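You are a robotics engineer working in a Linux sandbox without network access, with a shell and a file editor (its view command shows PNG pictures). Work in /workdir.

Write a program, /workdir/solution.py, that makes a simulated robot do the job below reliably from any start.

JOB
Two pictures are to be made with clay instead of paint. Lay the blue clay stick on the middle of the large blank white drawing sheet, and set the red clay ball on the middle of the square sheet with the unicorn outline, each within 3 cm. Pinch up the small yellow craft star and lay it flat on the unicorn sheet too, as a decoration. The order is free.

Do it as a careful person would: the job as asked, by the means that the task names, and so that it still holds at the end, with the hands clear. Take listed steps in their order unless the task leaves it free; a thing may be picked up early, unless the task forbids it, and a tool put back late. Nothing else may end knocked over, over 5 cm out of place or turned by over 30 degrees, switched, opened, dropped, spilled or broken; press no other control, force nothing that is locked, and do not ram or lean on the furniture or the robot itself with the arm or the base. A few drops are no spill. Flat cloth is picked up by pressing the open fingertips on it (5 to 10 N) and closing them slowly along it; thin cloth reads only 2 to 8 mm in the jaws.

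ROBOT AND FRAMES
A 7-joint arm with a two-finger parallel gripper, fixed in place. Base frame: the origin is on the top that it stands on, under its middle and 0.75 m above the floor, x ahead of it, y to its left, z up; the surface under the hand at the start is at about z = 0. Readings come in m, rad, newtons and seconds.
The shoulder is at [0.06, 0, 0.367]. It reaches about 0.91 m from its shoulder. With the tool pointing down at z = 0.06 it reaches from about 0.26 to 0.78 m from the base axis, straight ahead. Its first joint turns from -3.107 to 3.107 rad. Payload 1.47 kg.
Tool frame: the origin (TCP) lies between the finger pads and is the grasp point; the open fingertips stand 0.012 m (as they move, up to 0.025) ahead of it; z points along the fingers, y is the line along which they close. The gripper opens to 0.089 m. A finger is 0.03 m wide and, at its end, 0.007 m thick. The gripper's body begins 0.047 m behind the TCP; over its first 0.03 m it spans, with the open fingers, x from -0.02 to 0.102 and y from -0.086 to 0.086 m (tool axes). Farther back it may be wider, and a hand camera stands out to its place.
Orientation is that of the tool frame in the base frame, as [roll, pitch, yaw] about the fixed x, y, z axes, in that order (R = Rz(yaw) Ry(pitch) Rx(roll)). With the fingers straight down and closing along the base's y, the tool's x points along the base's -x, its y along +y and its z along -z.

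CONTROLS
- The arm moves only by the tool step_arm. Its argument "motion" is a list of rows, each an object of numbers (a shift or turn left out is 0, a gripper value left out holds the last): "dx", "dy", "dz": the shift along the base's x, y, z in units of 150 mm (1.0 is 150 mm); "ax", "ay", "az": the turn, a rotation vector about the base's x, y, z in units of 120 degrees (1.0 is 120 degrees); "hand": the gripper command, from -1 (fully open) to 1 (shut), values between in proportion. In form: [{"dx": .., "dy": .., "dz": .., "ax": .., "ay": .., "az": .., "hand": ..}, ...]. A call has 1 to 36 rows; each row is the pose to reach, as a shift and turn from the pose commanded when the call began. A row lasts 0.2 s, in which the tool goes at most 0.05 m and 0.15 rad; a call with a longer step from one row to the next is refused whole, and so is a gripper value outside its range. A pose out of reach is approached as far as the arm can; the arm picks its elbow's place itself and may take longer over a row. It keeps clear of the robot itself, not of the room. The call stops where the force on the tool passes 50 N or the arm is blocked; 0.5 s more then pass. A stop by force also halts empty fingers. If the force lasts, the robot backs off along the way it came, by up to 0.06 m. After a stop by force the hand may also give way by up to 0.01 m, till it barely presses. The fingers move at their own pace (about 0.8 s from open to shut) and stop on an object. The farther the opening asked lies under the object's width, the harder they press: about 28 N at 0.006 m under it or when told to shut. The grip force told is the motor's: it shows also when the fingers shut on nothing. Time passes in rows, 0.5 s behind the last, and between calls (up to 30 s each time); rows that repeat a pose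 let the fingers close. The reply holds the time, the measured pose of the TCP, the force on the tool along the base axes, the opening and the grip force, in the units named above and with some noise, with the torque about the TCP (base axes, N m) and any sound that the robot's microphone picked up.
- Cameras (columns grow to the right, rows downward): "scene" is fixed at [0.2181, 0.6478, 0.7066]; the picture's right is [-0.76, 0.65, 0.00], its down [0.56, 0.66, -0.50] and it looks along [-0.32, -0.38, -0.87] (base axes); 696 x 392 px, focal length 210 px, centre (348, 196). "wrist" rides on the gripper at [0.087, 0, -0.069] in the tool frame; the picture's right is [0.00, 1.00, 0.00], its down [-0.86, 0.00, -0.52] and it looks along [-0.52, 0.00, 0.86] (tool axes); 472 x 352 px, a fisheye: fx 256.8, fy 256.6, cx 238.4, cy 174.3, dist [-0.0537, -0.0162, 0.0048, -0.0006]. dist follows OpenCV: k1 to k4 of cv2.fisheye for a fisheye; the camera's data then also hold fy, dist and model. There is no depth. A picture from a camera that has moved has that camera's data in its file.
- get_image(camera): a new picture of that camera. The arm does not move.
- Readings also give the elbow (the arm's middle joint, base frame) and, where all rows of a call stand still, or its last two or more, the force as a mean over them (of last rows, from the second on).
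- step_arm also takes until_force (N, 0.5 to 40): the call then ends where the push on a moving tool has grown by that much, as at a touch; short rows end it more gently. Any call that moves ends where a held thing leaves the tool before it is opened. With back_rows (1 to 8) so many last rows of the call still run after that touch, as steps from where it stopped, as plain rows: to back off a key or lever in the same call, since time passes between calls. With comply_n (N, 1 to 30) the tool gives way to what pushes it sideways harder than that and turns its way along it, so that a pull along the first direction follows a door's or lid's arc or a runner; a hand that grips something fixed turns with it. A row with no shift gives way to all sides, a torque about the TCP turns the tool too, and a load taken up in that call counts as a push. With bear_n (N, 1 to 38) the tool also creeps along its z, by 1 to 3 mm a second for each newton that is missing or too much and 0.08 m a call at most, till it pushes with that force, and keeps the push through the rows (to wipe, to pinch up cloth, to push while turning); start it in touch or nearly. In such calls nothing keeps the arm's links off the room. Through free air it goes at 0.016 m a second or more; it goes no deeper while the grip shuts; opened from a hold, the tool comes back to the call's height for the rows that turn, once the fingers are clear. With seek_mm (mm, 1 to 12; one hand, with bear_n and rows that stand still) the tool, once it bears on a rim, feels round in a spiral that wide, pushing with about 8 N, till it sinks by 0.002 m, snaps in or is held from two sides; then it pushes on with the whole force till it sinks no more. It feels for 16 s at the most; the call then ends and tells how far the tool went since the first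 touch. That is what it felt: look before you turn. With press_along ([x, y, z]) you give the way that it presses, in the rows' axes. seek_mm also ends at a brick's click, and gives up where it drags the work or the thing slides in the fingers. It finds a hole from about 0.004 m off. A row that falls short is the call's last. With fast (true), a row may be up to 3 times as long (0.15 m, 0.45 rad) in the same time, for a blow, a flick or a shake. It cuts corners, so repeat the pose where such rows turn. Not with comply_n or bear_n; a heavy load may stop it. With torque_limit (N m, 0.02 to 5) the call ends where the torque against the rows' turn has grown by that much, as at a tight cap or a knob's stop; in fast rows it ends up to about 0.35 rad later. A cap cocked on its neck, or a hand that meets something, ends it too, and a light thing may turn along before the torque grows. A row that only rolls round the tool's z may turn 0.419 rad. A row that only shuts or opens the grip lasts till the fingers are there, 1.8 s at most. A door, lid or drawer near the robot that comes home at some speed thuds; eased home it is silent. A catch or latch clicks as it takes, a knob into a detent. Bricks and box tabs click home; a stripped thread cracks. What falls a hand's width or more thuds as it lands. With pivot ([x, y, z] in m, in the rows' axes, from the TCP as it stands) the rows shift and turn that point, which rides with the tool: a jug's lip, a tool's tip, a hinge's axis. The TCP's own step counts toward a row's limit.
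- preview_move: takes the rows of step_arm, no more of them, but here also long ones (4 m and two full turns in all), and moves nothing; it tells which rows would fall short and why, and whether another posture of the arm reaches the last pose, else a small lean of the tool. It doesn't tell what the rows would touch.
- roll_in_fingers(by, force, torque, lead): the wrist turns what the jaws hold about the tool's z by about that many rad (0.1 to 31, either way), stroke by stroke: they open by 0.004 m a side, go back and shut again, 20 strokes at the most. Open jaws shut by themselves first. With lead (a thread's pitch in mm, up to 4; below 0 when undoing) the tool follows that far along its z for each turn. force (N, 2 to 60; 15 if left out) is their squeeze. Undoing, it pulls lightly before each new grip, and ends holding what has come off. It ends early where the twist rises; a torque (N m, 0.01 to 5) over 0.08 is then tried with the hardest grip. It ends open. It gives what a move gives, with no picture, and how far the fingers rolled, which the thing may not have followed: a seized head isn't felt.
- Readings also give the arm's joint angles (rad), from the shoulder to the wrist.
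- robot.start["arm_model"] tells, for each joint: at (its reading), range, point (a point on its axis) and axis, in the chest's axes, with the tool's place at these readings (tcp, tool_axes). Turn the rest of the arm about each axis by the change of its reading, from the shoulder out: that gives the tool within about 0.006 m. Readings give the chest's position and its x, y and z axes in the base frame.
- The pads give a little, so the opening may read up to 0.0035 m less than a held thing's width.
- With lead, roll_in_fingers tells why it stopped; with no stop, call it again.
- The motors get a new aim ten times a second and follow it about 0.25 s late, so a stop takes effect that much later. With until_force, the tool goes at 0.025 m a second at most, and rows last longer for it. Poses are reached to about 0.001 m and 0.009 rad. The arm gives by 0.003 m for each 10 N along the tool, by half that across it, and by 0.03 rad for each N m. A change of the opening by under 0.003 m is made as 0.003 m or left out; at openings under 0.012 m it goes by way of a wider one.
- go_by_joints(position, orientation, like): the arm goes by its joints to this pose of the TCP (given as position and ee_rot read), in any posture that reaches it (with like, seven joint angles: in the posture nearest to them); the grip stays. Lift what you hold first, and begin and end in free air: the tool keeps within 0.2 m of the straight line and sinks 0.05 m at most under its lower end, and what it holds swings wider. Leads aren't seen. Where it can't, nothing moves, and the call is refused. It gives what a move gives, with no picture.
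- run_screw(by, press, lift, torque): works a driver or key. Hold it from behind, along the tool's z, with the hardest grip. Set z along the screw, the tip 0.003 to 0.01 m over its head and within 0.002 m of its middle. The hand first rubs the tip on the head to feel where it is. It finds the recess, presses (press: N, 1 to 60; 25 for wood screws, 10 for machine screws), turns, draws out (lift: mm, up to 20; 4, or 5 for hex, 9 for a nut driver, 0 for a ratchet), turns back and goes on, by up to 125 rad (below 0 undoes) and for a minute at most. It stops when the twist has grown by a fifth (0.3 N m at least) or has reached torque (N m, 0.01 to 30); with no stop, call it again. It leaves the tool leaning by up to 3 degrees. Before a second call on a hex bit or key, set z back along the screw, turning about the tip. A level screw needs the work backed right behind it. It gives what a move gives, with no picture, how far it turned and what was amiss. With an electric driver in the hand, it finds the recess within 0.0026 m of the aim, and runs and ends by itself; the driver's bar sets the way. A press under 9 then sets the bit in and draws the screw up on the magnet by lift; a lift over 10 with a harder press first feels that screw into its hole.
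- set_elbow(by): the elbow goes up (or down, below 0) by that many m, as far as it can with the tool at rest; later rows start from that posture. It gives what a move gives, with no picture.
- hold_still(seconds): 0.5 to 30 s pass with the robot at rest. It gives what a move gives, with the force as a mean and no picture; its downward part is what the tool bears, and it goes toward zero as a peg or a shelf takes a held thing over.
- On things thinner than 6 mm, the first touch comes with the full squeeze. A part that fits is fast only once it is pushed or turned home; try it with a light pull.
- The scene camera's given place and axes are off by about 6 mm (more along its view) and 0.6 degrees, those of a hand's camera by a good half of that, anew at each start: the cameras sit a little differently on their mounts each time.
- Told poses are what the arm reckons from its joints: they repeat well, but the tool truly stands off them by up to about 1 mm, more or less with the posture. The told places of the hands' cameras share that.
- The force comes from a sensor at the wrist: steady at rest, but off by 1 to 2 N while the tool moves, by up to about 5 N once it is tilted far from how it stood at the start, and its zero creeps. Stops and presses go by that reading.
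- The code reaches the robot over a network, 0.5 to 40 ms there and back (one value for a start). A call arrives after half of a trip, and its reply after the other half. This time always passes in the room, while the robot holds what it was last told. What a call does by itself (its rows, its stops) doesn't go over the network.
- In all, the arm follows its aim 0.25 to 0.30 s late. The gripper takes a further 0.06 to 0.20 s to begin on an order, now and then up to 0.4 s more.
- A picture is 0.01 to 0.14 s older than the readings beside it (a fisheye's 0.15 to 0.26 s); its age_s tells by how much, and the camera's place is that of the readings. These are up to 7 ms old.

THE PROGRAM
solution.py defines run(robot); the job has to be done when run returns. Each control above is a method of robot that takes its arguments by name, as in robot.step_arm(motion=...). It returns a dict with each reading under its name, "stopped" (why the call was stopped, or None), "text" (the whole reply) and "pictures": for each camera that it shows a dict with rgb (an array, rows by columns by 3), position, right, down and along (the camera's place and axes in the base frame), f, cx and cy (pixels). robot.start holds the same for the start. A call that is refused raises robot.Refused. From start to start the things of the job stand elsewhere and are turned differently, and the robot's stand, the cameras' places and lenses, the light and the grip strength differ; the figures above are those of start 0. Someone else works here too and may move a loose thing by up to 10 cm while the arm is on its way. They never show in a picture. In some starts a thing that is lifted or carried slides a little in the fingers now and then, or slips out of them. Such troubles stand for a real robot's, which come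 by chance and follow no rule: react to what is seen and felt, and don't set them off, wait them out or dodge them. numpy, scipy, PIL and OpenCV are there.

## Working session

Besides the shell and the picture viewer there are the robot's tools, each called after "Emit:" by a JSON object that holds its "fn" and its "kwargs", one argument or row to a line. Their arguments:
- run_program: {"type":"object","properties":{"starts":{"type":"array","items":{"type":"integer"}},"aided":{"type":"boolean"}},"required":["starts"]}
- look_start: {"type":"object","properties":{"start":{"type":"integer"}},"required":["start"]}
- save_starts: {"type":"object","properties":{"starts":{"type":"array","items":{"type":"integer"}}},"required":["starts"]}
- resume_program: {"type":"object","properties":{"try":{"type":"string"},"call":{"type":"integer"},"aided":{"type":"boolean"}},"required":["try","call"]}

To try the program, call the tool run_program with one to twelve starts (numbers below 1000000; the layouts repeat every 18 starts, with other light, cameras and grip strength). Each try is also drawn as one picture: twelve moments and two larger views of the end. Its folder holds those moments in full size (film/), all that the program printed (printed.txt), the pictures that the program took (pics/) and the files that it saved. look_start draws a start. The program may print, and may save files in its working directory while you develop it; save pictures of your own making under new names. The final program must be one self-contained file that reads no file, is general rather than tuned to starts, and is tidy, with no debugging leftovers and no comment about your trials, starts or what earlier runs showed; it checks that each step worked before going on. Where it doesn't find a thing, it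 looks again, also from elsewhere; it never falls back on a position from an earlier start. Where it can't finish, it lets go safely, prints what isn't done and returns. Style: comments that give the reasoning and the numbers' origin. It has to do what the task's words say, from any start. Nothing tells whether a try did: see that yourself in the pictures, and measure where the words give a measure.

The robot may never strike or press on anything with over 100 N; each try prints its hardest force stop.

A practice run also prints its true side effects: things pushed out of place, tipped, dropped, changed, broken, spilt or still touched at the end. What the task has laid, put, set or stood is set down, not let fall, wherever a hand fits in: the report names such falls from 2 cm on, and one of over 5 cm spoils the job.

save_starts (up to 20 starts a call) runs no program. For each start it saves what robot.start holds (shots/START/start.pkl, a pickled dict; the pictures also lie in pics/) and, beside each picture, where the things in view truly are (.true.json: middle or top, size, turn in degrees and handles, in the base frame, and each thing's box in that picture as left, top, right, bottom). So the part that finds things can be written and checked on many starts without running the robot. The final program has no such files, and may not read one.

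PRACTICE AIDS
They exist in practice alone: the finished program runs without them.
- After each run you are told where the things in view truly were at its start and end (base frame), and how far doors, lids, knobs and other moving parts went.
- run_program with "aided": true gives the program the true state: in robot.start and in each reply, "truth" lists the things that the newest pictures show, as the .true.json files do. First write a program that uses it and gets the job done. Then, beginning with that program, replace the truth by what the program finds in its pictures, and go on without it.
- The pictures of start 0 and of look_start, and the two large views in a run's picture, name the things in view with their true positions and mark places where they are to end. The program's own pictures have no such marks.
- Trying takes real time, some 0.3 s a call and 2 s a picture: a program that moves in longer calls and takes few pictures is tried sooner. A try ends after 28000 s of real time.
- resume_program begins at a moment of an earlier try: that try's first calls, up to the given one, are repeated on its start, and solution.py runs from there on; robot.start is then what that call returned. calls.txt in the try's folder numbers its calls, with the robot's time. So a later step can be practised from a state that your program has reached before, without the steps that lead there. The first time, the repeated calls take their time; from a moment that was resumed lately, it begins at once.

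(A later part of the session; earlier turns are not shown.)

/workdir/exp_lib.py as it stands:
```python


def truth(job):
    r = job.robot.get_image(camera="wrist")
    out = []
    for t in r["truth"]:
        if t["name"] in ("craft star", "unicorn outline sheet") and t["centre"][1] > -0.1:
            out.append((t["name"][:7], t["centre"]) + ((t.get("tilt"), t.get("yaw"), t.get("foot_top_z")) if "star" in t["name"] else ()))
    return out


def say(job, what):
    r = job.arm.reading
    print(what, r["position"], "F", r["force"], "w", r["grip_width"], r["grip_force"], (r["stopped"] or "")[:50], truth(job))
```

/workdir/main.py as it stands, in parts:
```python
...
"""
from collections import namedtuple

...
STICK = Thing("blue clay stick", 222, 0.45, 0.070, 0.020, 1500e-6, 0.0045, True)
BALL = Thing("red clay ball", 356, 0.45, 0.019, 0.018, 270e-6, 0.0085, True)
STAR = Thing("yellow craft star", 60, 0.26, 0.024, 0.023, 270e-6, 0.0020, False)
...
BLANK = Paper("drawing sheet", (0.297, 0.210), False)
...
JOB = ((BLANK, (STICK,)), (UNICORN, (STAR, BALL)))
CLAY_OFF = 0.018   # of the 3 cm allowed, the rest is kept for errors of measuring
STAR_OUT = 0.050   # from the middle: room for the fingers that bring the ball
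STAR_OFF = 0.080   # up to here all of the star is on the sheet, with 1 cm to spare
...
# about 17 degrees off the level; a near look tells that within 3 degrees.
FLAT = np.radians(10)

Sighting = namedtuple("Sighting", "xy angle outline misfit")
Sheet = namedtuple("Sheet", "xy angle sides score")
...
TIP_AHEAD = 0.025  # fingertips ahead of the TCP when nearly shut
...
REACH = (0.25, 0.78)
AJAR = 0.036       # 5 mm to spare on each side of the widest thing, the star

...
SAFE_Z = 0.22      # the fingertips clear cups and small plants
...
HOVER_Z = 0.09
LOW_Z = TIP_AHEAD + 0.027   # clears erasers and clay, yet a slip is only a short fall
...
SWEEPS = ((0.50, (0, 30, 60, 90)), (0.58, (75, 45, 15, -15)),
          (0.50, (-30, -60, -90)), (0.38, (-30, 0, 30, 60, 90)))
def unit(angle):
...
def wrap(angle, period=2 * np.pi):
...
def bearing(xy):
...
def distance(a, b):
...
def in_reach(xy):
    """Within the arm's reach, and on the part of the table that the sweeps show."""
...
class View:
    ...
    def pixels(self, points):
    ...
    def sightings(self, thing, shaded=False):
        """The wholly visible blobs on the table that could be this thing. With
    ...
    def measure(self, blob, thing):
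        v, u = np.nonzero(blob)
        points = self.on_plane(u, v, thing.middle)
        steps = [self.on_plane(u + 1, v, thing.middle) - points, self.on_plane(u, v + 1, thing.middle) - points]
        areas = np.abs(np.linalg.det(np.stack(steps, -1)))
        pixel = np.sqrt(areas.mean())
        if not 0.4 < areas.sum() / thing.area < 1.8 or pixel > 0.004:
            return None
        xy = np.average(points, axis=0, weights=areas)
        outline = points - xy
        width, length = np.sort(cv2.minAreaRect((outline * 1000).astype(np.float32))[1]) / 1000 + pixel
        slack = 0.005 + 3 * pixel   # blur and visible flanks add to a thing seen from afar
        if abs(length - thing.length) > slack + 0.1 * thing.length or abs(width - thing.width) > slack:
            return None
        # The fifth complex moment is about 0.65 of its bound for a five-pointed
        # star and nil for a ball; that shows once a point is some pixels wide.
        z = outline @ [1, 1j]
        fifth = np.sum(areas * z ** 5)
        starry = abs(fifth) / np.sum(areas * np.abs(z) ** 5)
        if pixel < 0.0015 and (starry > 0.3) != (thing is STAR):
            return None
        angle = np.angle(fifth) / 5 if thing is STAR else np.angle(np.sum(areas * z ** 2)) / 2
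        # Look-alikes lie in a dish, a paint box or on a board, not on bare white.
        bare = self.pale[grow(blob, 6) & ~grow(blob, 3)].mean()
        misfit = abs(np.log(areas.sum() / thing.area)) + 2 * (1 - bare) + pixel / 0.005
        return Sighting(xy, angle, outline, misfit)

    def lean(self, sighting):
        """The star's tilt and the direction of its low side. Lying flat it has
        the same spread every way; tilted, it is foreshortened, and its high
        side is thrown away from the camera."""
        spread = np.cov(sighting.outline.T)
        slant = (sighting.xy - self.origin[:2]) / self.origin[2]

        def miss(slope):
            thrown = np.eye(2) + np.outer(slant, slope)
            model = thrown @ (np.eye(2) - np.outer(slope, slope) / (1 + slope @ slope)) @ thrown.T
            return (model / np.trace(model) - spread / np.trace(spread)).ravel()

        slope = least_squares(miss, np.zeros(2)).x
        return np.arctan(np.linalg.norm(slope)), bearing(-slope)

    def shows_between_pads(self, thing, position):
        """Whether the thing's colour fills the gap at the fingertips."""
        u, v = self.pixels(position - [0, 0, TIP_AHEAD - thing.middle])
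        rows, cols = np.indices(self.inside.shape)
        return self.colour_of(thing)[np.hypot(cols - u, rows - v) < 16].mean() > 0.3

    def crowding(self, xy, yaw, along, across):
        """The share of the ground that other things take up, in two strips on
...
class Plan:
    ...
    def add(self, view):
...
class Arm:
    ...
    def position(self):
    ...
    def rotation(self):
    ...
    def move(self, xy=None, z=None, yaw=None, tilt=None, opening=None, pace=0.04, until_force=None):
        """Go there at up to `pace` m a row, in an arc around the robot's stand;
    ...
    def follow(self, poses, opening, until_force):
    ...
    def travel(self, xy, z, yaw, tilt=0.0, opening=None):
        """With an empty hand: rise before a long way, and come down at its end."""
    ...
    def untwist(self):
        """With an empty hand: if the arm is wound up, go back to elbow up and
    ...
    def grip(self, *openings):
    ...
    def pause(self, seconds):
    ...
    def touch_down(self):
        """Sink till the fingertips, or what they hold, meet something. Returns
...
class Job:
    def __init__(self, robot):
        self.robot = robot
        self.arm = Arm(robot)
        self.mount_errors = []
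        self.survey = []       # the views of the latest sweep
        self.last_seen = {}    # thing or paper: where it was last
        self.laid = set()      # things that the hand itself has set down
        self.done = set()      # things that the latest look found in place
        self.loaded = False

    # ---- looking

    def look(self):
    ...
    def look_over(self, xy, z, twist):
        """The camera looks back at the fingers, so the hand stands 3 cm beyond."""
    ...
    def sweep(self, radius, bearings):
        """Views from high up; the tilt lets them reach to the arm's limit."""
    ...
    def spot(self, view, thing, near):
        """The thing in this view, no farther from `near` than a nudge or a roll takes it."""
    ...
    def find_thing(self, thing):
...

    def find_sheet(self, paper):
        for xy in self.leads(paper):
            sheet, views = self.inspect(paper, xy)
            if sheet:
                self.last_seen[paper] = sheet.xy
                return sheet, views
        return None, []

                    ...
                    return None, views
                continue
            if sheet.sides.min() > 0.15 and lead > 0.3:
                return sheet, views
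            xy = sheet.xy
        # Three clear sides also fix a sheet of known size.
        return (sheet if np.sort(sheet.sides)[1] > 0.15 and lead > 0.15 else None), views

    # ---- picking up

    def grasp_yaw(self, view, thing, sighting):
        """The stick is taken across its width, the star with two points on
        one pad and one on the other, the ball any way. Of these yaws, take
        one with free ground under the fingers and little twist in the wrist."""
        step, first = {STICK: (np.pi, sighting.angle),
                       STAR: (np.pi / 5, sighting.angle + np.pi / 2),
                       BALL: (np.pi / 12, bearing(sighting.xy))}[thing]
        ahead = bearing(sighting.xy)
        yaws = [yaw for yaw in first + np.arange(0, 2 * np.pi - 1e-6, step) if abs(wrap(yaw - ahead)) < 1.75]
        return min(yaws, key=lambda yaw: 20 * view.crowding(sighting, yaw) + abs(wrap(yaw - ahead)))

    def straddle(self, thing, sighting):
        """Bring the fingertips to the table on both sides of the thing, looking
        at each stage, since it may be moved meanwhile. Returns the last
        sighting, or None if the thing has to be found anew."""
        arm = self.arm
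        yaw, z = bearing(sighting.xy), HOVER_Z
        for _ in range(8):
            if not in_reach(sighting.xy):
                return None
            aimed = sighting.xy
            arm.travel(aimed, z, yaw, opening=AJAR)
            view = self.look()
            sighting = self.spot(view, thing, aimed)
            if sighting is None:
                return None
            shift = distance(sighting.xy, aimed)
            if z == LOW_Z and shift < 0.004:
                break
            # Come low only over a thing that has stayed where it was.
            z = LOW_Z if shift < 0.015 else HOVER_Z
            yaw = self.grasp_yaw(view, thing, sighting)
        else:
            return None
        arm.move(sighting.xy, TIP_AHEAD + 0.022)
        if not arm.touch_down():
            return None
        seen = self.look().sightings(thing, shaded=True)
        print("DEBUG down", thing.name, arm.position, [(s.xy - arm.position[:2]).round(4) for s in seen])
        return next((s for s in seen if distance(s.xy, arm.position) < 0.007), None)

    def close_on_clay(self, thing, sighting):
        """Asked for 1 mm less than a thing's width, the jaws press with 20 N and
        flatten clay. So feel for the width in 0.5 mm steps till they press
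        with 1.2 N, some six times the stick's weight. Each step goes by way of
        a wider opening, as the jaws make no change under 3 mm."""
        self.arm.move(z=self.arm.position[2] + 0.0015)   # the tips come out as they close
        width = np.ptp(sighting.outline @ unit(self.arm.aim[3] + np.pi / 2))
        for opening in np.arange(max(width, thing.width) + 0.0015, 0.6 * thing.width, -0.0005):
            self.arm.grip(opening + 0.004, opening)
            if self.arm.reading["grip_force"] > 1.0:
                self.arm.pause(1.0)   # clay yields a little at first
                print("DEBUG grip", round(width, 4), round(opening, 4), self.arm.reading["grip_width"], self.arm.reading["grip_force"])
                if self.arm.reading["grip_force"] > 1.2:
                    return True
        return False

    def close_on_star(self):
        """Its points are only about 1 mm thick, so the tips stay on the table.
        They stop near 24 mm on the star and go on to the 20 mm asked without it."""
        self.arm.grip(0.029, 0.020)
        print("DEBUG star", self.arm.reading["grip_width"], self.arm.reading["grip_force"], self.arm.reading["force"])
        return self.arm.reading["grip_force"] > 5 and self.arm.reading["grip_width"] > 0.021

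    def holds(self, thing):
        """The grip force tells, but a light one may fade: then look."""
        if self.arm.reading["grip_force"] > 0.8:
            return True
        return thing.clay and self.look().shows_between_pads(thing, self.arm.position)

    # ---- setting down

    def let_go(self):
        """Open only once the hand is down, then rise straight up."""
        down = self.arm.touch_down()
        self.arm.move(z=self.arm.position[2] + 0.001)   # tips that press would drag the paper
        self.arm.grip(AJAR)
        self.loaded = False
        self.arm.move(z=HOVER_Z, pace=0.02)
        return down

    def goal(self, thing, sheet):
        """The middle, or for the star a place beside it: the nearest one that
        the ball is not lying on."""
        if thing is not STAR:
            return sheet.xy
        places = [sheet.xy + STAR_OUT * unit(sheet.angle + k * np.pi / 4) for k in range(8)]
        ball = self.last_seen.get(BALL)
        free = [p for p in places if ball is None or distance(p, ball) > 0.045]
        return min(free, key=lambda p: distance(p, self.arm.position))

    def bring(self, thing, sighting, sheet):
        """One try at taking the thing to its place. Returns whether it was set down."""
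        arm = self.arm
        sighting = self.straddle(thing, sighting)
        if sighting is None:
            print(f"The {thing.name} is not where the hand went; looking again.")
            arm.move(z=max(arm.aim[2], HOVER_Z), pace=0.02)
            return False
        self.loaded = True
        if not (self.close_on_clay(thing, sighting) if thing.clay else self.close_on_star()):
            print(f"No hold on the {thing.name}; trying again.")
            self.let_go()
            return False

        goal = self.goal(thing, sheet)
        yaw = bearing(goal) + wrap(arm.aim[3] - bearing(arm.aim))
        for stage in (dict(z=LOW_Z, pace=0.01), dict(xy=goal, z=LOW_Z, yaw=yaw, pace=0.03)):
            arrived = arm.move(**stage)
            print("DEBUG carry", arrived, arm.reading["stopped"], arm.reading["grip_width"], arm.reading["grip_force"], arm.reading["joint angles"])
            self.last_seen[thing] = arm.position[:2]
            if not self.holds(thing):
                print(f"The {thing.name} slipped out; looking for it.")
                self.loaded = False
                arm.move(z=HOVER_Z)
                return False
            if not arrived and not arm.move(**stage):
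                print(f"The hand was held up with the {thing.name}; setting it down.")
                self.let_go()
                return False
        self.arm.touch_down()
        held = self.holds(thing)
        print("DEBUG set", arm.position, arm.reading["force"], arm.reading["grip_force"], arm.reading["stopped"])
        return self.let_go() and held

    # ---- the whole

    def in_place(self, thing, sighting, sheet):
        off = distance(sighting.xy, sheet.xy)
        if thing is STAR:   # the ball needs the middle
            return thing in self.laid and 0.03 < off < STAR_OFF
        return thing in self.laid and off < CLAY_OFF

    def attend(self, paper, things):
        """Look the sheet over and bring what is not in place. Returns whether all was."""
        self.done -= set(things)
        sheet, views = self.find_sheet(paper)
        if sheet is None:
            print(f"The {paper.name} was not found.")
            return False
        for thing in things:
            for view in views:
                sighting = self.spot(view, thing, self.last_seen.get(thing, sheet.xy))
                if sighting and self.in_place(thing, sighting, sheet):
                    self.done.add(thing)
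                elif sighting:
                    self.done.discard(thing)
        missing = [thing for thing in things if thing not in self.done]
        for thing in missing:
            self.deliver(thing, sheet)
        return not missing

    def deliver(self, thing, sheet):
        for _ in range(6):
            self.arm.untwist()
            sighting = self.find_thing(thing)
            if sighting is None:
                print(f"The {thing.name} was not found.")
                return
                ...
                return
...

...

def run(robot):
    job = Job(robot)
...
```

```bash
cd /workdir && python3 - <<'E'
s=open('main.py').read()
def rep(a,b):
    global s
    assert s.count(a)==1,(s.count(a),a)
    s=s.replace(a,b)
rep('"Sighting", "xy angle outline misfit")','"Sighting", "xy angle outline misfit tilt low")')
rep("        return Sighting(xy, angle, outline, misfit)\n","        return Sighting(xy, angle, outline, misfit, *(self.lean(xy, outline) if thing is STAR else (0, 0)))\n")
rep("    def lean(self, sighting):","    def lean(self, xy, outline):")
rep("np.cov(sighting.outline.T)","np.cov(outline.T)")
rep("slant = (sighting.xy - self.origin[:2])","slant = (xy - self.origin[:2])")
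rep("FLAT = np.radians(10)","FLAT = np.radians(11)")
rep("from collections import namedtuple","from collections import Counter, namedtuple")
rep('''        self.loaded = False

    # ---- looking''','''        self.tries = Counter()
        self.bench = None      # bare table for turning the star over
        self.loaded = False

    # ---- looking''')
rep('''    def find_sheet(self, paper):''','''    def look_near(self, thing, xy, z, yaw):
        self.arm.travel(xy, z, yaw, opening=AJAR)
        view = self.look()
        return view, self.spot(view, thing, xy)

    def find_sheet(self, paper):''')
i=s.index("    # ---- picking up"); j=s.index("def run(robot)")
s=s[:i]+'''    # ---- picking up

    def grasp_yaw(self, view, thing, sighting, turn):
        """The stick is taken across its width, the star with two points on
        one pad and one on the other, the ball any way. Of these yaws, take
        one with free ground under the fingers and little twist in the wrist,
        both now and after the turn that is to follow."""
        ahead = bearing(sighting.xy)
        step, first = {STICK: (np.pi, sighting.angle),
                       STAR: (np.pi / 5, sighting.angle + np.pi / 2),
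                       BALL: (np.pi / 12, ahead)}[thing]
        twists = wrap(first - ahead + np.arange(0, 2 * np.pi - 1e-6, step))

        def cost(twist):
            fingers = (-0.020, 0.020), (AJAR / 2, AJAR / 2 + 0.018)
            return 20 * view.crowding(sighting.xy, ahead + twist, *fingers) + abs(twist)

        return ahead + min((t for t in twists if max(abs(t), abs(t + turn)) < 1.9), key=cost)

    def straddle(self, thing, sighting, turn):
        """Bring the fingertips to the table on both sides of the thing, looking
        at each stage, since it may be moved meanwhile. Returns the last
        sighting, or None if the thing has to be found anew."""
        arm = self.arm
        yaw, z = bearing(sighting.xy), HOVER_Z
        for _ in range(8):
            if not in_reach(sighting.xy):
                return None
            aimed = sighting.xy
            view, sighting = self.look_near(thing, aimed, z, yaw)
            if sighting is None:
                return None
            shift = distance(sighting.xy, aimed)
            if z == LOW_Z and shift < 0.004:
                break
            # Come low only over a thing that has stayed where it was.
            z = LOW_Z if shift < 0.015 else HOVER_Z
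            yaw = self.grasp_yaw(view, thing, sighting, turn)
        else:
            return None
        arm.move(sighting.xy, TIP_AHEAD + 0.022)
        if not arm.touch_down():
            return None
        seen = self.look().sightings(thing, shaded=True)
        print("DEBUG down", thing.name, arm.position, [(s.xy - arm.position[:2]).round(4) for s in seen])
        return next((s for s in seen if distance(s.xy, arm.position) < 0.007), None)

    def close_on_clay(self, thing, sighting):
        """Asked for 1 mm less than a thing's width, the jaws press with 20 N and
        flatten clay. So feel for the width in 0.5 mm steps till they press
        with 1.2 N, some six times the stick's weight. Each step goes by way of
        a wider opening, as the jaws make no change under 3 mm."""
        self.arm.move(z=self.arm.position[2] + 0.0015)   # the tips come out as they close
        width = np.ptp(sighting.outline @ unit(self.arm.aim[3] + np.pi / 2))
        for opening in np.arange(max(width, thing.width) + 0.0015, 0.4 * thing.width, -0.0005):
            self.arm.grip(opening + 0.004, opening)
            if self.arm.reading["grip_force"] > 1.0:
                self.arm.pause(1.0)   # clay yields a little at first
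                if self.arm.reading["grip_force"] > 1.2:
                    return True
        return False

    def close_on_star(self):
        """Its points are only about 1 mm thick, so the tips have to bear on the
        ground (1.8 mm more make some 5 N). The pinch is light: a firm one rides
        over the points and drives them into paper."""
        self.arm.grip(0.032)
        self.arm.grip(0.027)
        self.arm.move(z=self.arm.position[2] - 0.0018, pace=0.003)
        self.arm.grip(STAR_PINCH)
        print("DEBUG star", self.arm.reading["grip_width"], self.arm.reading["grip_force"], self.arm.reading["force"])
        return self.arm.reading["grip_force"] > 0.6

    def holds(self, thing):
        """The grip force tells, but a light one may fade: then look."""
        return self.arm.reading["grip_force"] > 0.8 or self.look().shows_between_pads(thing, self.arm.position)

    # ---- setting down

    def release(self):
        """Open with the hand down, then rise straight up."""
        self.arm.move(z=self.arm.position[2] + 0.001)   # tips that press would drag the paper
        self.arm.grip(AJAR)
        self.loaded = False
        self.arm.move(z=HOVER_Z, pace=0.02)

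    def goal(self, thing, sighting, sheet):
        """The middle, or for the star a place beside it: the nearest one that
        the ball is not lying on."""
        if thing is not STAR:
            return sheet.xy
        places = [sheet.xy + STAR_OUT * unit(sheet.angle + k * np.pi / 4) for k in range(8)]
        ball = self.last_seen.get(BALL)
        free = [p for p in places if ball is None or distance(p, ball) > 0.045]
        return min(free, key=lambda p: distance(p, sighting.xy))

    def bring(self, thing, sighting, goal, turn=0.0):
        """One try at taking the thing to the goal, turning it on the way by so
        much more than its bearing. Returns whether it was set down there."""
        arm = self.arm
        sighting = self.straddle(thing, sighting, turn)
        if sighting is None:
            print(f"The {thing.name} is not where the hand went; looking again.")
            arm.move(z=max(arm.aim[2], HOVER_Z), pace=0.02)
            return False
        self.loaded = True
        if not (self.close_on_clay(thing, sighting) if thing.clay else self.close_on_star()):
            print(f"No hold on the {thing.name}; trying again.")
            self.release()
            return False

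        yaw = bearing(goal) + wrap(arm.aim[3] - bearing(arm.aim)) + turn
        for stage in (dict(z=LOW_Z, pace=0.005), dict(xy=goal, z=LOW_Z, yaw=yaw, pace=0.015)):
            arrived = arm.move(**stage)
            print("DEBUG carry", arrived, (arm.reading["stopped"] or "")[:50], arm.reading["grip_width"], arm.reading["grip_force"])
            self.last_seen[thing] = arm.position[:2]
            if not self.holds(thing):
                print(f"The {thing.name} slipped out; looking for it.")
                self.loaded = False
                arm.move(z=HOVER_Z)
                return False
            if not arrived and not arm.move(**stage):
                print(f"The hand was held up with the {thing.name}; setting it down.")
                arm.touch_down()
                self.release()
                return False
        laid = arm.touch_down() and self.holds(thing)
        self.release()
        return laid

    # ---- a star that has fallen face down

    def find_bench(self, sheet):
        """The emptiest place 20 cm beside the sheet's middle, which is 5 cm
        clear of its corners, and off the other sheet."""
        arc = 0.20 / np.hypot(*sheet.xy)
        places = [r * unit(bearing(sheet.xy) + way * arc) for way in (-1, 1) for r in (0.48, 0.42, 0.54)]
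        blank = self.last_seen.get(BLANK, (0, 0))
        places = [p for p in places if distance(p, blank) > 0.23] or places
        return min(places, key=lambda p: self.look_over(p, SAFE_Z, 0.0).crowding(p, 0.0, (-0.07, 0.07), (0, 0.07)))

    def turn_over(self, sighting, sheet):
        """Take the star with the hand leaning 25 degrees one way and stand it
        down leaning 65 the other way: that is as far as the hand's body clears
        the table by 2.5 cm. The star is then past its balance and topples onto
        its flat face. Its points would stick in paper, so first it is brought
        to bare table, its low side towards the sheet, where there is room to lean."""
        arm = self.arm
        if self.bench is None:
            self.bench = self.find_bench(sheet)
        side = np.sign(wrap(bearing(sheet.xy) - bearing(self.bench)))
        turn = wrap(side * np.pi / 2 - sighting.low + bearing(sighting.xy))
        if distance(sighting.xy, self.bench) > 0.03 or abs(turn) > 0.45:
            self.bring(STAR, sighting, self.bench, turn)
            return
        _, sighting = self.look_near(STAR, sighting.xy, LOW_Z, sighting.low + np.pi)
        if sighting is None:
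            return
        # The hand faces the raised point. The leaning fingertips reach the table
        # with one corner only, and this shift puts the star beside that corner.
        yaw = arm.aim[3] + wrap(sighting.angle - arm.aim[3], 2 * np.pi / 5)
        arm.move(sighting.xy + 0.006 * unit(yaw), LOW_Z, yaw, tilt=np.radians(-25))
        if arm.touch_down():
            self.loaded = True
            arm.move(z=arm.position[2] + 0.001)
            arm.grip(0.029, 0.022)
            print("DEBUG tilt grip", arm.reading["grip_width"], arm.reading["grip_force"])
            arm.move(z=LOW_Z, pace=0.01)
            if self.holds(STAR):
                arm.move(tilt=np.radians(65))
            arm.touch_down()
            print("DEBUG tilt down", arm.position, arm.reading["grip_force"], arm.reading["joint angles"])
        self.release()
        arm.move(tilt=0.0)

    # ---- the whole

    def in_place(self, thing, sighting, sheet):
        off = distance(sighting.xy, sheet.xy)
        if thing is STAR:   # the ball needs the middle
            return thing in self.laid and 0.03 < off < STAR_OFF and sighting.tilt < FLAT
        return thing in self.laid and off < CLAY_OFF

    def attend(self, paper, things):
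        """Look the sheet over and bring what is not in place. Returns whether all was."""
        self.done -= set(things)
        sheet, views = self.find_sheet(paper)
        if sheet is None:
            print(f"The {paper.name} was not found.")
            return False
        for thing in things:
            for view in views:
                sighting = self.spot(view, thing, self.last_seen.get(thing, sheet.xy))
                if sighting and self.in_place(thing, sighting, sheet):
                    self.done.add(thing)
                elif sighting:
                    self.done.discard(thing)
        missing = [thing for thing in things if thing not in self.done]
        for thing in missing:
            self.deliver(thing, sheet)
        return not missing

    def deliver(self, thing, sheet):
        """Each pinch on a sheet may shift it by a millimetre or two, so the
        number of tries is bounded."""
        while self.tries[thing] < 20:
            self.tries[thing] += 1
            self.arm.untwist()
            sighting = self.find_thing(thing)
            if sighting is None:
                print(f"The {thing.name} was not found.")
                return
            if thing is STAR:   # its tilt shows only from near
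                _, sighting = self.look_near(STAR, sighting.xy, HOVER_Z, bearing(sighting.xy))
                if sighting is None:
                    continue
                print("DEBUG tilt", sighting.xy.round(3), np.degrees([sighting.tilt, sighting.low]).round())
            if self.in_place(thing, sighting, sheet):
                return
            self.laid.discard(thing)
            if sighting.tilt >= FLAT:
                print(f"The {thing.name} lies face down; turning it over.")
                self.turn_over(sighting, sheet)
            elif self.bring(thing, sighting, self.goal(thing, sighting, sheet)):
                self.laid.add(thing)

    def work(self):
        """A round with nothing to put right ends the work."""
        self.sweep(*SWEEPS[0])
        for _ in range(5):
            if all([self.attend(paper, things) for paper, things in JOB]):
                return

    def withdraw(self):
        if self.loaded:
            self.arm.touch_down()
            self.release()
        self.arm.move(z=max(self.arm.aim[2], SAFE_Z))


'''+s[j:]
rep('''AJAR = 0.036 ''','''STAR_PINCH = 0.0232   # the star's width across its points: the pads then press with 1 to 4 N
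AJAR = 0.036 ''')
open('main.py','w').write(s)
E
cat > exp_b.py <<'E'


def run(robot):
    job = Job(robot); arm = job.arm
    job.look()
    say(job, "begin")
    job.last_seen[STAR] = np.array([0.40, 0.275]); job.last_seen[BLANK] = np.array([0.064, 0.616])
    sheet = Sheet(np.array([0.332, 0.348]), np.radians(48), None, 3)
    old = job.release
    def release():
        say(job, "before release"); old(); say(job, "after release")
    job.release = release
    job.deliver(STAR, sheet)
    say(job, "end")
E
cat main.py exp_lib.py exp_b.py > solution.py; python3 -c "import solution"; sed -n 60,68p runs/010_start5/calls.txt | cut -c1-150
```

```text
60 87.2 s get_image
61 88.9 s step_arm
62 90.7 s step_arm
63 92.5 s step_arm
64 93.7 s step_arm
65 95.0 s step_arm
66 95.1 s get_image
67 96.5 s step_arm
68 96.5 s get_image
```

Emit:
{"fn": "resume_program", "kwargs": {
  "try": "010_start5",
  "call": 65,
  "aided": true
}}

```text
start 5: the program ran to its end; ended at 405 s after 244 calls; force stops 0; side effects: none; picture: runs/019_start5/film.png
truly, at the start (base frame, m): clay stick middle [0.247, 0.502, 0.005]; drawing sheet middle [0.064, 0.616, 0.0], its own corners [[0.111, 0.44, 0.0], [0.245, 0.602, 0.0], [0.016, 0.791, 0.0], [-0.118, 0.629, 0.0]], 100% lying open; clay ball middle [0.473, 0.276, 0.008]; unicorn outline sheet middle [0.332, 0.347, 0.0], its own corners [[0.184, 0.339, 0.001], [0.34, 0.198, 0.0], [0.48, 0.354, 0.0], [0.324, 0.495, 0.0]], 100% lying open; craft star middle [0.46, 0.09, 0.003], turned 104.0 degrees; pencil tin lid middle [0.468, -0.112, 0.017], turned to -0.0 degrees (shut 0.0, open 115.0); pencil tin middle [0.47, -0.109, 0.008], turned -45.0 degrees; small rolling pin middle [0.369, -0.183, 0.015], turned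 -42.0 degrees; eraser middle [0.622, 0.014, 0.006], turned -45.0 degrees; rubber stamp middle [0.629, -0.233, 0.039], turned -35.0 degrees; clay ball middle [0.255, -0.168, 0.012]; sharpener switch middle [0.43, -0.386, 0.102], slid to 0.0 (shut 0.0, open 0.012); clay ball middle [0.231, -0.189, 0.013]; craft star middle [0.541, -0.304, 0.007], turned 29.0 degrees; modelling board middle [0.283, -0.262, 0.003], turned -43.0 degrees; craft star middle [0.516, -0.328, 0.007], turned 66.0 degrees
truly, at the end (base frame, m): clay stick middle [0.063, 0.618, 0.005]; drawing sheet middle [0.064, 0.616, 0.0], its own corners [[0.112, 0.44, 0.0], [0.245, 0.602, 0.0], [0.016, 0.791, 0.0], [-0.118, 0.629, 0.0]], 100% lying open; clay ball middle [0.472, 0.273, 0.009]; unicorn outline sheet middle [0.336, 0.335, 0.0], its own corners [[0.188, 0.324, 0.001], [0.348, 0.187, 0.0], [0.484, 0.346, 0.0], [0.325, 0.483, 0.0]], 100% lying open; craft star middle [0.367, 0.311, 0.003], turned -65.0 degrees; pale paper sheet middle [0.105, 0.268, 0.0], its own corners [[0.07, 0.09, 0.001], [0.262, 0.175, 0.001], [0.141, 0.447, 0.0], [-0.051, 0.361, 0.0]], 100% lying open; paper sheet middle [0.111, 0.237, 0.0], its own corners [[0.078, 0.058, 0.0], [0.269, 0.147, 0.0], [0.143, 0.416, 0.0], [-0.047, 0.328, 0.0]], 100% lying open; paper sheet middle [0.041, 0.181, 0.001], its own corners [[-0.088, 0.053, 0.0], [0.119, 0.017, 0.0], [0.169, 0.31, 0.001], [-0.038, 0.345, 0.001]], 100% lying open; paper sheet middle [0.009, 0.251, 0.001], its own corners [[0.023, 0.07, 0.0], [0.185, 0.204, 0.001], [-0.006, 0.431, 0.008], [-0.167, 0.298, 0.001]], 100% lying open; eraser middle [0.622, 0.014, 0.006], turned -45.0 degrees; paper sheet middle [-0.053, 0.223, 0.0], its own corners [[-0.047, 0.041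, 0.0], [0.121, 0.168, 0.001], [-0.059, 0.404, 0.0], [-0.226, 0.278, 0.0]], 100% lying open; pencil tin lid middle [0.468, -0.112, 0.017], turned to -0.0 degrees (shut 0.0, open 115.0); pencil tin middle [0.47, -0.109, 0.008], turned -45.0 degrees
truly, parts that move: pencil tin lid turns from 0 (shut) to 115 (open) degrees: -0 at the start, -0 to -0 on the way, -0 at the end; sharpener switch slides from 0 (shut) to 12 (open) mm: 0 at the start, 0 to 0 on the way, 0 at the end
236, -0.539, 1.494, -0.208, 1.382, 2.487]
before release [0.4601, 0.1849, 0.0244] F [-0.7, 0.8, 0.5] w 0.0256 18.0 stopped in row 11: the force on the tool changed b [('unicorn', [0.335, 0.334, 0.0]), ('craft s', [0.459, 0.158, 0.018], 72, -13.0, [0.001, 0.036])]
after release [0.4608, 0.1854, 0.0899] F [0.3, 0.6, -0.8] w 0.0365 0.0  [('unicorn', [0.335, 0.334, 0.0]), ('craft s', [0.453, 0.139, 0.003], 162, -11.0, [-0.005, 0.01])]
DEBUG tilt [0.453 0.137] [ 18. -32.]
The yellow craft star lies face down; turning it over.
DEBUG down yellow craft star [0.4536 0.138  0.0246] [array([-0.0014, -0.0001])]
DEBUG star 0.0248 16.7 [-2.4, -2.0, 6.8]
DEBUG carry True  0.0248 26.9
DEBUG carry True  0.0248 27.4
before release [0.4429, 0.1835, 0.0255] F [0.2, -0.5, 0.3] w 0.0248 27.4 stopped in row 11: the force on the tool changed b [('unicorn', [0.335, 0.334, 0.0]), ('craft s', [0.441, 0.181, 0.003], 162, 133.0, [-0.005, 0.011])]
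after release [0.4431, 0.1833, 0.0896] F [0.2, 0.3, 0.1] w 0.0352 0.0  [('unicorn', [0.335, 0.334, 0.0]), ('craft s', [0.441, 0.181, 0.003], 162, 135.0, [-0.005, 0.01])]
DEBUG tilt [0.442 0.183] [ 15. 120.]
The yellow craft star lies face down; turning it over.
DEBUG tilt grip 0.0256 17.7
DEBUG tilt down [0.4443 0.1769 0.0241] 16.7 [1.625, 1.192, -0.742, 1.979, -0.26, 0.873, 2.382]
before release [0.4443, 0.1769, 0.0241] F [-0.5, 0.5, -0.1] w 0.0248 16.7 stopped in row 11: the force on the tool changed b [('unicorn', [0.335, 0.334, 0.0]), ('craft s', [0.453, 0.153, 0.021], 71, -128.0, [0.004, 0.038])]
after release [0.4444, 0.1767, 0.0901] F [-0.2, 0.3, -1.1] w 0.0355 0.0  [('unicorn', [0.335, 0.334, 0.0]), ('craft s', [0.447, 0.159, 0.003], 0, -86.0, [0.0, 0.006])]
DEBUG tilt [0.45 0.16] [  1. 161.]
DEBUG down yellow craft star [0.4503 0.1607 0.0247] [array([ 0.0004, -0.    ])]
DEBUG star 0.0243 2.8 [0.2, -1.8, 4.6]
DEBUG carry True  0.0243 2.6
DEBUG carry True  0.0243 1.9
before release [0.3697, 0.3141, 0.0264] F [0.1, 0.1, 0.1] w 0.0243 1.8 stopped in row 11: the force on the tool changed b [('unicorn', [0.336, 0.335, 0.0]), ('craft s', [0.367, 0.311, 0.004], 0, -66.0, [0.001, 0.007])]
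after release [0.3694, 0.3137, 0.0892] F [0.2, -0.4, -0.3] w 0.036 0.1  [('unicorn', [0.336, 0.335, 0.0]), ('craft s', [0.367, 0.311, 0.003], 0, -65.0, [0.0, 0.006])]
DEBUG tilt [0.369 0.313] [ 3. 42.]
end [0.3689, 0.3129, 0.0896] F [0.4, -0.4, -0.2] w 0.0355 0.0  [('unicorn', [0.336, 0.335, 0.0]), ('craft s', [0.367, 0.311, 0.003], 0, -65.0, [0.0, 0.006])]
```

```bash
cd /workdir && cut -c1-260 runs/019_start5/printed.txt | sed 's/stopped in row.*changed b//' | head -48
```

```text
begin [0.4319, 0.2999, 0.1503] F [0.3, 0.4, -0.3] w 0.0888 0.0  [('unicorn', [0.332, 0.347, 0.0]), ('craft s', [0.401, 0.276, 0.003], 164, -8.0, [-0.003, 0.01])]
DEBUG tilt [0.4   0.275] [ 17. 179.]
The yellow craft star lies face down; turning it over.
DEBUG down yellow craft star [0.4001 0.2744 0.0256] [array([0.0003, 0.0005])]
DEBUG star 0.0248 22.2 [-0.1, 1.0, 4.6]
DEBUG carry False stopped in row 4: the held thing left the tool; th 0.0227 0.1
DEBUG carry True  0.0227 0.0
The yellow craft star slipped out; looking for it.
DEBUG tilt [0.399 0.276] [ 18. 127.]
The yellow craft star lies face down; turning it over.
DEBUG down yellow craft star [0.3992 0.2764 0.0255] [array([0.0006, 0.0001])]
DEBUG star 0.0243 0.1 [0.3, 0.0, -0.1]
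No hold on the yellow craft star; trying again.
before release [0.3995, 0.2771, 0.0269] F [0.3, 0.0, -0.1] w 0.0243 0.1 stopped in row 1: the held thing left the tool; th [('unicorn', [0.332, 0.333, 0.0]), ('craft s', [0.399, 0.28, 0.003], 159, 7.0, [-0.006, 0.012])]
after release [0.3996, 0.2775, 0.0901] F [-0.1, 0.1, 0.2] w 0.0365 0.0  [('unicorn', [0.332, 0.333, 0.0]), ('craft s', [0.4, 0.28, 0.003], 166, 6.0, [-0.005, 0.01])]
DEBUG tilt [0.399 0.28 ] [ 14. 138.]
The yellow craft star lies face down; turning it over.
DEBUG down yellow craft star [0.4008 0.2792 0.0253] [array([-0.0015, -0.    ])]
DEBUG star 0.0232 0.2 [-0.6, 0.8, 3.0]
No hold on the yellow craft star; trying again.
before release [0.3993, 0.2793, 0.0261] F [-0.6, 0.8, 3.0] w 0.0232 0.2  [('unicorn', [0.335, 0.332, 0.0]), ('craft s', [0.398, 0.28, 0.004], 153, 5.0, [-0.006, 0.014])]
after release [0.3999, 0.2784, 0.088] F [0.3, 0.0, -0.2] w 0.0352 0.1  [('unicorn', [0.332, 0.336, 0.0]), ('craft s', [0.394, 0.284, 0.003], 162, 2.0, [-0.005, 0.011])]
DEBUG tilt [0.394 0.283] [ 16. 133.]
The yellow craft star lies face down; turning it over.
DEBUG down yellow craft star [0.3943 0.283  0.0258] [array([0.0003, 0.0009])]
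DEBUG star 0.0237 1.6 [-0.5, -0.1, 4.3]
DEBUG carry True  0.0232 0.2
DEBUG carry True  0.0227 0.1
The yellow craft star slipped out; looking for it.
DEBUG tilt [0.445 0.207] [14. 35.]
The yellow craft star lies face down; turning it over.
DEBUG down yellow craft star [0.4444 0.208  0.0245] [array([-0.0001, -0.0009])]
DEBUG star 0.0243 1.5 [-0.6, 0.4, 4.3]
DEBUG carry True  0.0243 2.4
DEBUG carry True  0.0243 2.1
before release [0.4424, 0.1836, 0.0253] F [0.5, -0.1, 0.4] w 0.0243 2.0  [('unicorn', [0.335, 0.334, 0.0]), ('craft s', [0.441, 0.182, 0.003], 162, 131.0, [-0.005, 0.01])]
after release [0.4428, 0.1834, 0.09] F [0.5, 0.0, 0.2] w 0.036 0.1  [('unicorn', [0.335, 0.334, 0.0]), ('craft s', [0.44, 0.181, 0.002], 162, 126.0, [-0.006, 0.01])]
DEBUG tilt [0.441 0.182] [  20. -179.]
The yellow craft star lies face down; turning it over.
DEBUG down yellow craft star [0.4415 0.1828 0.0245] [array([-0.0008, -0.0003])]
DEBUG star 0.0323 0.0 [-0.2, 0.2, 4.9]
No hold on the yellow craft star; trying again.
before release [0.4414, 0.1836, 0.0248] F [-0.2, 0.2, 4.9] w 0.0323 0.0  [('unicorn', [0.335, 0.334, 0.0]), ('craft s', [0.44, 0.182, 0.002], 162, 126.0, [-0.006, 0.01])]
after release [0.441, 0.1823, 0.0896] F [0.3, -0.3, -0.6] w 0.036 0.0  [('unicorn', [0.335, 0.334, 0.0]), ('craft s', [0.439, 0.182, 0.002], 162, 124.0, [-0.006, 0.01])]
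DEBUG tilt [0.44  0.184] [ 19. 176.]
The yellow craft star lies face down; turning it over.
DEBUG down yellow craft star [0.4393 0.1839 0.0245] [array([ 0.0011, -0.0003])]
DEBUG star 0.0248 26.6 [-0.6, 0.3, 4.4]
```

```bash
cd /workdir && python3 - <<'E'
s=open('main.py').read()
def rep(a,b):
    global s
    assert s.count(a)==1,(s.count(a),a)
    s=s.replace(a,b)
def between(a,b,new):
    global s
    i=s.index(a); j=s.index(b,i)
    s=s[:i]+new+s[j:]
rep("*(self.lean(xy, outline) if thing is STAR else (0, 0)))","*(self.lean(xy, outline, angle) if thing is STAR else (0, 0)))")
rep("def lean(self, xy, outline):","def lean(self, xy, outline, angle):")
rep('''"""The star's tilt and the direction of its low side. Lying flat it has
        the same spread every way; tilted, it is foreshortened, and its high
        side is thrown away from the camera."""''','''"""The star's tilt and the direction of its highest point. Lying flat it
        has the same spread every way; tilted, it is foreshortened, and its high
        side is thrown away from the camera."""''')
rep("        return np.arctan(np.linalg.norm(slope)), bearing(-slope)","        return np.arctan(np.linalg.norm(slope)), bearing(slope) + wrap(angle - bearing(slope), 2 * np.pi / 5)")
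rep("misfit tilt low","misfit tilt raised")
rep('''    def shows_between_pads(self, thing, position):
        """Whether the thing's colour fills the gap at the fingertips."""
        u, v = self.pixels(position - [0, 0, TIP_AHEAD - thing.middle])
''','''    def shows_between_pads(self, thing, position, rotation):
        """Whether the thing's colour fills the gap at the fingertips."""
        u, v = self.pixels(position + rotation.apply([0, 0, TIP_AHEAD - thing.middle]))
''')
between("    def grasp_yaw(","    def straddle(",'''    def grasp_yaw(self, view, thing, sighting):
        """The stick is taken across its width, the star with two points on
        one pad and one on the other, the ball any way. Of these yaws, take
        one with free ground under the fingers and little twist in the wrist."""
        ahead = bearing(sighting.xy)
        step, first = {STICK: (np.pi, sighting.angle),
                       STAR: (np.pi / 5, sighting.angle + np.pi / 2),
                       BALL: (np.pi / 12, ahead)}[thing]
        twists = wrap(first - ahead + np.arange(0, 2 * np.pi - 1e-6, step))

        def cost(twist):
            under_fingers = (-0.020, 0.020), (AJAR / 2, AJAR / 2 + 0.018)
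            return 20 * view.crowding(sighting.xy, ahead + twist, *under_fingers) + abs(twist)

        return ahead + min(twists[np.abs(twists) < 1.75], key=cost)

''')
rep("def straddle(self, thing, sighting, turn):","def straddle(self, thing, sighting):")
rep("self.grasp_yaw(view, thing, sighting, turn)","self.grasp_yaw(view, thing, sighting)")
rep('''        return self.arm.reading["grip_force"] > 0.8 or self.look().shows_between_pads(thing, self.arm.position)
''','''        arm = self.arm
        return arm.reading["grip_force"] > 0.8 or self.look().shows_between_pads(thing, arm.position, arm.rotation)
''')
between("    def bring(","    # ---- a star that has",'''    def carry(self, thing, goal, twist, tilt=0.0):
        """Lift what the fingers hold, take it to the goal and set it down by
        touch. Returns whether it was held all the way."""
        arm = self.arm
        stages = [dict(z=LOW_Z, pace=0.005), dict(xy=goal, z=LOW_Z, yaw=bearing(goal) + twist, pace=0.015)]
        for stage in stages + [dict(tilt=tilt)] * bool(tilt):
            arrived = arm.move(**stage)
            print("DEBUG carry", arrived, (arm.reading["stopped"] or "")[:50], arm.reading["grip_width"], arm.reading["grip_force"])
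            self.last_seen[thing] = arm.position[:2]
            if not self.holds(thing):
                print(f"The {thing.name} slipped out; looking for it.")
                self.loaded = False
                arm.move(z=HOVER_Z)
                return False
            if not arrived and not arm.move(**stage):
                print(f"The hand was held up with the {thing.name}; setting it down.")
                arm.touch_down()
                self.release()
                return False
        laid = arm.touch_down() and self.holds(thing)
        self.release()
        return laid

    def bring(self, thing, sighting, sheet):
        """One try at taking the thing to its place. Returns whether it was set down."""
        arm = self.arm
        sighting = self.straddle(thing, sighting)
        if sighting is None:
            print(f"The {thing.name} is not where the hand went; looking again.")
            arm.move(z=max(arm.aim[2], HOVER_Z), pace=0.02)
            return False
        self.loaded = True
        if not (self.close_on_clay(thing, sighting) if thing.clay else self.close_on_star()):
            print(f"No hold on the {thing.name}; trying again.")
            self.release()
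            return False
        return self.carry(thing, self.goal(thing, sighting, sheet), wrap(arm.aim[3] - bearing(arm.aim)))

''')
between("    def turn_over(","    # ---- the whole",'''    def turn_over(self, sighting, sheet):
        """Facing the star's raised point, take it by the two next to that with
        the hand leaning 25 degrees one way, and stand it down leaning 65 the
        other way: so far the hand's body clears the table by 2.5 cm. The star
        is then past its balance and topples onto its flat face. That is done
        on bare table, as its points stick in paper; the hand leans over the
        sheet, where there is room."""
        arm = self.arm
        if self.bench is None:
            self.bench = self.find_bench(sheet)
        twist = np.copysign(np.pi / 2, wrap(bearing(self.bench) - bearing(sheet.xy)))
        about, tilts = 0.0, np.radians([-25, 65])
        if abs(wrap(sighting.raised - bearing(sighting.xy))) > 2.2:
            about, tilts = np.pi, (0.0, 0.0)   # the wrist cannot face it: first only turn it round
        yaw = sighting.raised + about
        _, sighting = self.look_near(STAR, sighting.xy, LOW_Z, yaw)
        if sighting is None or abs(wrap(sighting.raised + about - yaw)) > 0.3:
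            print("DEBUG disagree", sighting and (np.degrees([sighting.tilt, sighting.raised, yaw - about]).round()))
            return
        # Leaning fingertips reach the table with one corner only: the shift
        # puts the star beside that corner.
        yaw = sighting.raised + about
        arm.move(sighting.xy + 0.006 * unit(yaw), LOW_Z, yaw, tilts[0])
        self.loaded = arm.touch_down()
        if self.loaded and self.close_on_points(sighting):
            self.carry(STAR, self.bench, twist + about, tilts[1])
        else:
            self.release()

''')
rep("elif self.bring(thing, sighting, self.goal(thing, sighting, sheet)):","elif self.bring(thing, sighting, sheet):")
rep("np.degrees([sighting.tilt, sighting.low])","np.degrees([sighting.tilt, sighting.raised])")
open('main.py','w').write(s)
E
cat > exp_b.py <<'E'


def star(job):
    t = [t for t in job.robot.get_image(camera="wrist")["truth"] if t["name"] == "craft star" and t["centre"][1] > -0.1]
    return (t[0]["centre"], t[0]["tilt"]) if t else None


def run(robot):
    job = Job(robot); arm = job.arm
    job.look()
    job.last_seen[STAR] = np.array([0.40, 0.275]); job.last_seen[BLANK] = np.array([0.064, 0.616])
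    sheet = Sheet(np.array([0.332, 0.348]), np.radians(48), None, 3)
    log = []
    old = job.release
    def release():
        a = star(job); g = arm.reading["grip_force"]; old(); log.append(f"g {g} {a} -> {star(job)}")
    job.release = release
    flips = 0
    def close(s):
        if flips % 2:
            arm.move(z=arm.position[2] + 0.001); arm.grip(0.029, 0.022); ok = arm.reading["grip_force"] > 5
        else:
            ok = job.close_on_clay(STAR, s)
        log.append(f"{'firm' if flips % 2 else 'light'} tilt {np.degrees(arm.tilt):.0f} w {arm.reading['grip_width']} {arm.reading['grip_force']}")
        return ok
    job.close_on_points = close
    for k in range(34):
        arm.untwist()
        s = job.find_thing(STAR)
        if s is None: break
        _, s = job.look_near(STAR, s.xy, HOVER_Z, bearing(s.xy))
        if s is None: continue
        log.clear()
        if s.tilt > FLAT:
            job.turn_over(s, sheet)
            print("FLIP", np.degrees([s.tilt, s.raised]).round(), *log); flips += 1
        else:
            s = job.straddle(STAR, s)
            if s is None: arm.move(z=HOVER_Z); continue
            if not job.close_on_star(): print("MISS"); old(); continue
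            arm.move(z=0.10, pace=0.01)
            p = 0.47 * unit(0.25)
            arm.move(p, 0.10, bearing(p) - np.pi / 2); arm.move(tilt=np.radians(88)); arm.move(z=0.075)
            arm.grip(AJAR); arm.move(z=0.15); arm.move(tilt=0.0)
            job.last_seen[STAR] = p
E
cat main.py exp_lib.py exp_b.py | grep -v 'print("DEBUG \(carry\|down\|star\)' > solution.py; python3 -c "import solution"
```

```text
(no output)
```

Emit:
{"fn": "resume_program", "kwargs": {
  "try": "010_start5",
  "call": 65,
  "aided": true
}}

```text
start 5: the program ran to its end; ended at 1307 s after 742 calls; force stops 0; side effects: star yellow was dropped, not set down; star yellow doesn't lie flat; craft star was let fall 5 cm into its place; picture: runs/020_start5/film.png
truly, at the start (base frame, m): clay stick middle [0.247, 0.502, 0.005]; drawing sheet middle [0.064, 0.616, 0.0], its own corners [[0.111, 0.44, 0.0], [0.245, 0.602, 0.0], [0.016, 0.791, 0.0], [-0.118, 0.629, 0.0]], 100% lying open; clay ball middle [0.473, 0.276, 0.008]; unicorn outline sheet middle [0.332, 0.347, 0.0], its own corners [[0.184, 0.339, 0.001], [0.34, 0.198, 0.0], [0.48, 0.354, 0.0], [0.324, 0.495, 0.0]], 100% lying open; craft star middle [0.46, 0.09, 0.003], turned 104.0 degrees; pencil tin lid middle [0.468, -0.112, 0.017], turned to -0.0 degrees (shut 0.0, open 115.0); pencil tin middle [0.47, -0.109, 0.008], turned -45.0 degrees; small rolling pin middle [0.369, -0.183, 0.015], turned -42.0 degrees; eraser middle [0.622, 0.014, 0.006], turned -45.0 degrees; rubber stamp middle [0.629, -0.233, 0.039], turned -35.0 degrees; clay ball middle [0.255, -0.168, 0.012]; sharpener switch middle [0.43, -0.386, 0.102], slid to 0.0 (shut 0.0, open 0.012); clay ball middle [0.231, -0.189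, 0.013]; craft star middle [0.541, -0.304, 0.007], turned 29.0 degrees; modelling board middle [0.283, -0.262, 0.003], turned -43.0 degrees; craft star middle [0.516, -0.328, 0.007], turned 66.0 degrees
truly, at the end (base frame, m): clay stick middle [0.063, 0.618, 0.005]; drawing sheet middle [0.064, 0.616, 0.0], its own corners [[0.112, 0.44, 0.0], [0.245, 0.602, 0.0], [0.016, 0.791, 0.0], [-0.118, 0.629, 0.0]], 100% lying open; unicorn outline sheet middle [0.332, 0.346, 0.0], its own corners [[0.184, 0.339, 0.001], [0.34, 0.198, 0.0], [0.48, 0.354, 0.0], [0.325, 0.495, 0.0]], 100% lying open; craft star middle [0.454, 0.13, 0.003], turned 23.0 degrees; eraser middle [0.622, 0.014, 0.006], turned -45.0 degrees; pencil tin lid middle [0.468, -0.112, 0.017], turned to -0.0 degrees (shut 0.0, open 115.0); pencil tin middle [0.47, -0.109, 0.008], turned -45.0 degrees; paper sheet middle [0.111, 0.237, 0.0], its own corners [[0.078, 0.058, 0.0], [0.269, 0.147, 0.0], [0.143, 0.416, 0.0], [-0.047, 0.328, 0.0]], 100% lying open; pale paper sheet middle [0.105, 0.268, 0.0], its own corners [[0.07, 0.09, 0.001], [0.262, 0.175, 0.001], [0.141, 0.447, 0.0], [-0.051, 0.361, 0.0]], 100% lying open; small rolling pin middle [0.369, -0.183, 0.015], turned -42.0 degrees; clay ball middle [0.255, -0.168, 0.012]; paper sheet middle [0.041, 0.181, 0.001], its own corners [[-0.088, 0.053, 0.0], [0.119, 0.017, 0.0], [0.169, 0.31, 0.001], [-0.038, 0.345, 0.001]], 100% lying open; rainbow outline sheet middle [0.76, -0.102, 0.0], its own corners [[0.612, -0.097, 0.0], [0.755, -0.251, 0.0], [0.909, -0.107, 0.0], [0.765, 0.046, 0.0]], 100% lying open; clay ball middle [0.231, -0.189, 0.013]; paper sheet middle [0.009, 0.251, 0.001], its own corners [[0.023, 0.07, 0.0], [0.185, 0.204, 0.001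], [-0.006, 0.431, 0.008], [-0.167, 0.298, 0.001]], 100% lying open
truly, parts that move: pencil tin lid turns from 0 (shut) to 115 (open) degrees: -0 at the start, -0 to -0 on the way, -0 at the end; sharpener switch slides from 0 (shut) to 12 (open) mm: 0 at the start, 0 to 0 on the way, 0 at the end
FLIP [17.  7.] light tilt -25 w 0.0256 2.9 g 2.8 ([0.455, 0.159, 0.019], 73) -> ([0.494, 0.127, 0.002], 162)
FLIP [  17. -171.] firm tilt 0 w 0.0256 17.8 g 18.3 ([0.445, 0.178, 0.002], 163) -> ([0.445, 0.178, 0.002], 162)
FLIP [ 16. -73.] light tilt -25 w 0.0256 2.5 g 2.3 ([0.453, 0.158, 0.018], 73) -> ([0.455, 0.173, 0.003], 0)
FLIP [  16. -180.] firm tilt 0 w 0.0256 16.6 g 17.1 ([0.446, 0.18, 0.002], 163) -> ([0.445, 0.179, 0.002], 162)
The yellow craft star slipped out; looking for it.
FLIP [ 16. -74.] light tilt -25 w 0.0256 1.5
The yellow craft star slipped out; looking for it.
FLIP [16. 78.] firm tilt -25 w 0.0256 18.8
FLIP [ 14. 172.] light tilt 0 w 0.0256 2.1 g 2.4 ([0.447, 0.177, 0.003], 168) -> ([0.447, 0.177, 0.003], 162)
FLIP [ 17. -73.] firm tilt -25 w 0.0256 16.2 g 16.7 ([0.453, 0.159, 0.02], 72) -> ([0.453, 0.173, 0.003], 0)
FLIP [ 16. 163.] light tilt 0 w 0.0256 2.0 g 1.7 ([0.446, 0.179, 0.004], 170) -> ([0.448, 0.18, 0.002], 162)
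FLIP [  12. -138.] firm tilt 0 w 0.0256 17.6 g 18.1 ([0.445, 0.178, 0.002], 164) -> ([0.446, 0.179, 0.002], 162)
FLIP [ 15. -72.] light tilt -25 w 0.0256 3.1 g 3.3 ([0.453, 0.158, 0.018], 73) -> ([0.447, 0.173, 0.003], 0)
MISS
The yellow craft star slipped out; looking for it.
FLIP [ 19. -19.] firm tilt -25 w 0.0256 16.8
MISS
FLIP [ 14. 175.] light tilt 0 w 0.0256 2.1 g 2.3 ([0.447, 0.178, 0.003], 165) -> ([0.446, 0.177, 0.003], 162)
FLIP [20.  0.] firm tilt -25 w 0.0256 16.7 g 16.5 ([0.453, 0.16, 0.019], 72) -> ([0.463, 0.154, 0.003], 162)
FLIP [ 16. -30.] light tilt -25 w 0.0256 2.2 g 1.6 ([0.454, 0.161, 0.02], 72) -> ([0.454, 0.17, 0.003], 0)
FLIP [ 16. -71.] firm tilt -25 w 0.0256 16.4 g 16.9 ([0.453, 0.16, 0.019], 72) -> ([0.452, 0.174, 0.003], 0)
FLIP [ 17. 125.] light tilt -25 w 0.0256 2.4 g 1.6 ([0.455, 0.159, 0.018], 72) -> ([0.452, 0.171, 0.003], 0)
FLIP [ 17. -44.] firm tilt -25 w 0.0256 18.1 g 18.1 ([0.454, 0.16, 0.018], 72) -> ([0.453, 0.175, 0.003], 0)
FLIP [ 17. 141.] light tilt 0 w 0.0256 1.5 g 16.6 ([0.448, 0.179, 0.003], 163) -> ([0.448, 0.179, 0.003], 162)
FLIP [ 14. -73.] firm tilt -25 w 0.0256 16.8 g 16.8 ([0.454, 0.16, 0.018], 72) -> ([0.479, 0.149, 0.003], 162)
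FLIP [17. 66.] light tilt -25 w 0.0256 2.0 g 1.4 ([0.453, 0.16, 0.019], 73) -> ([0.443, 0.139, 0.002], 162)
The yellow craft star slipped out; looking for it.
FLIP [ 16. 104.] firm tilt -25 w 0.0256 17.8
```

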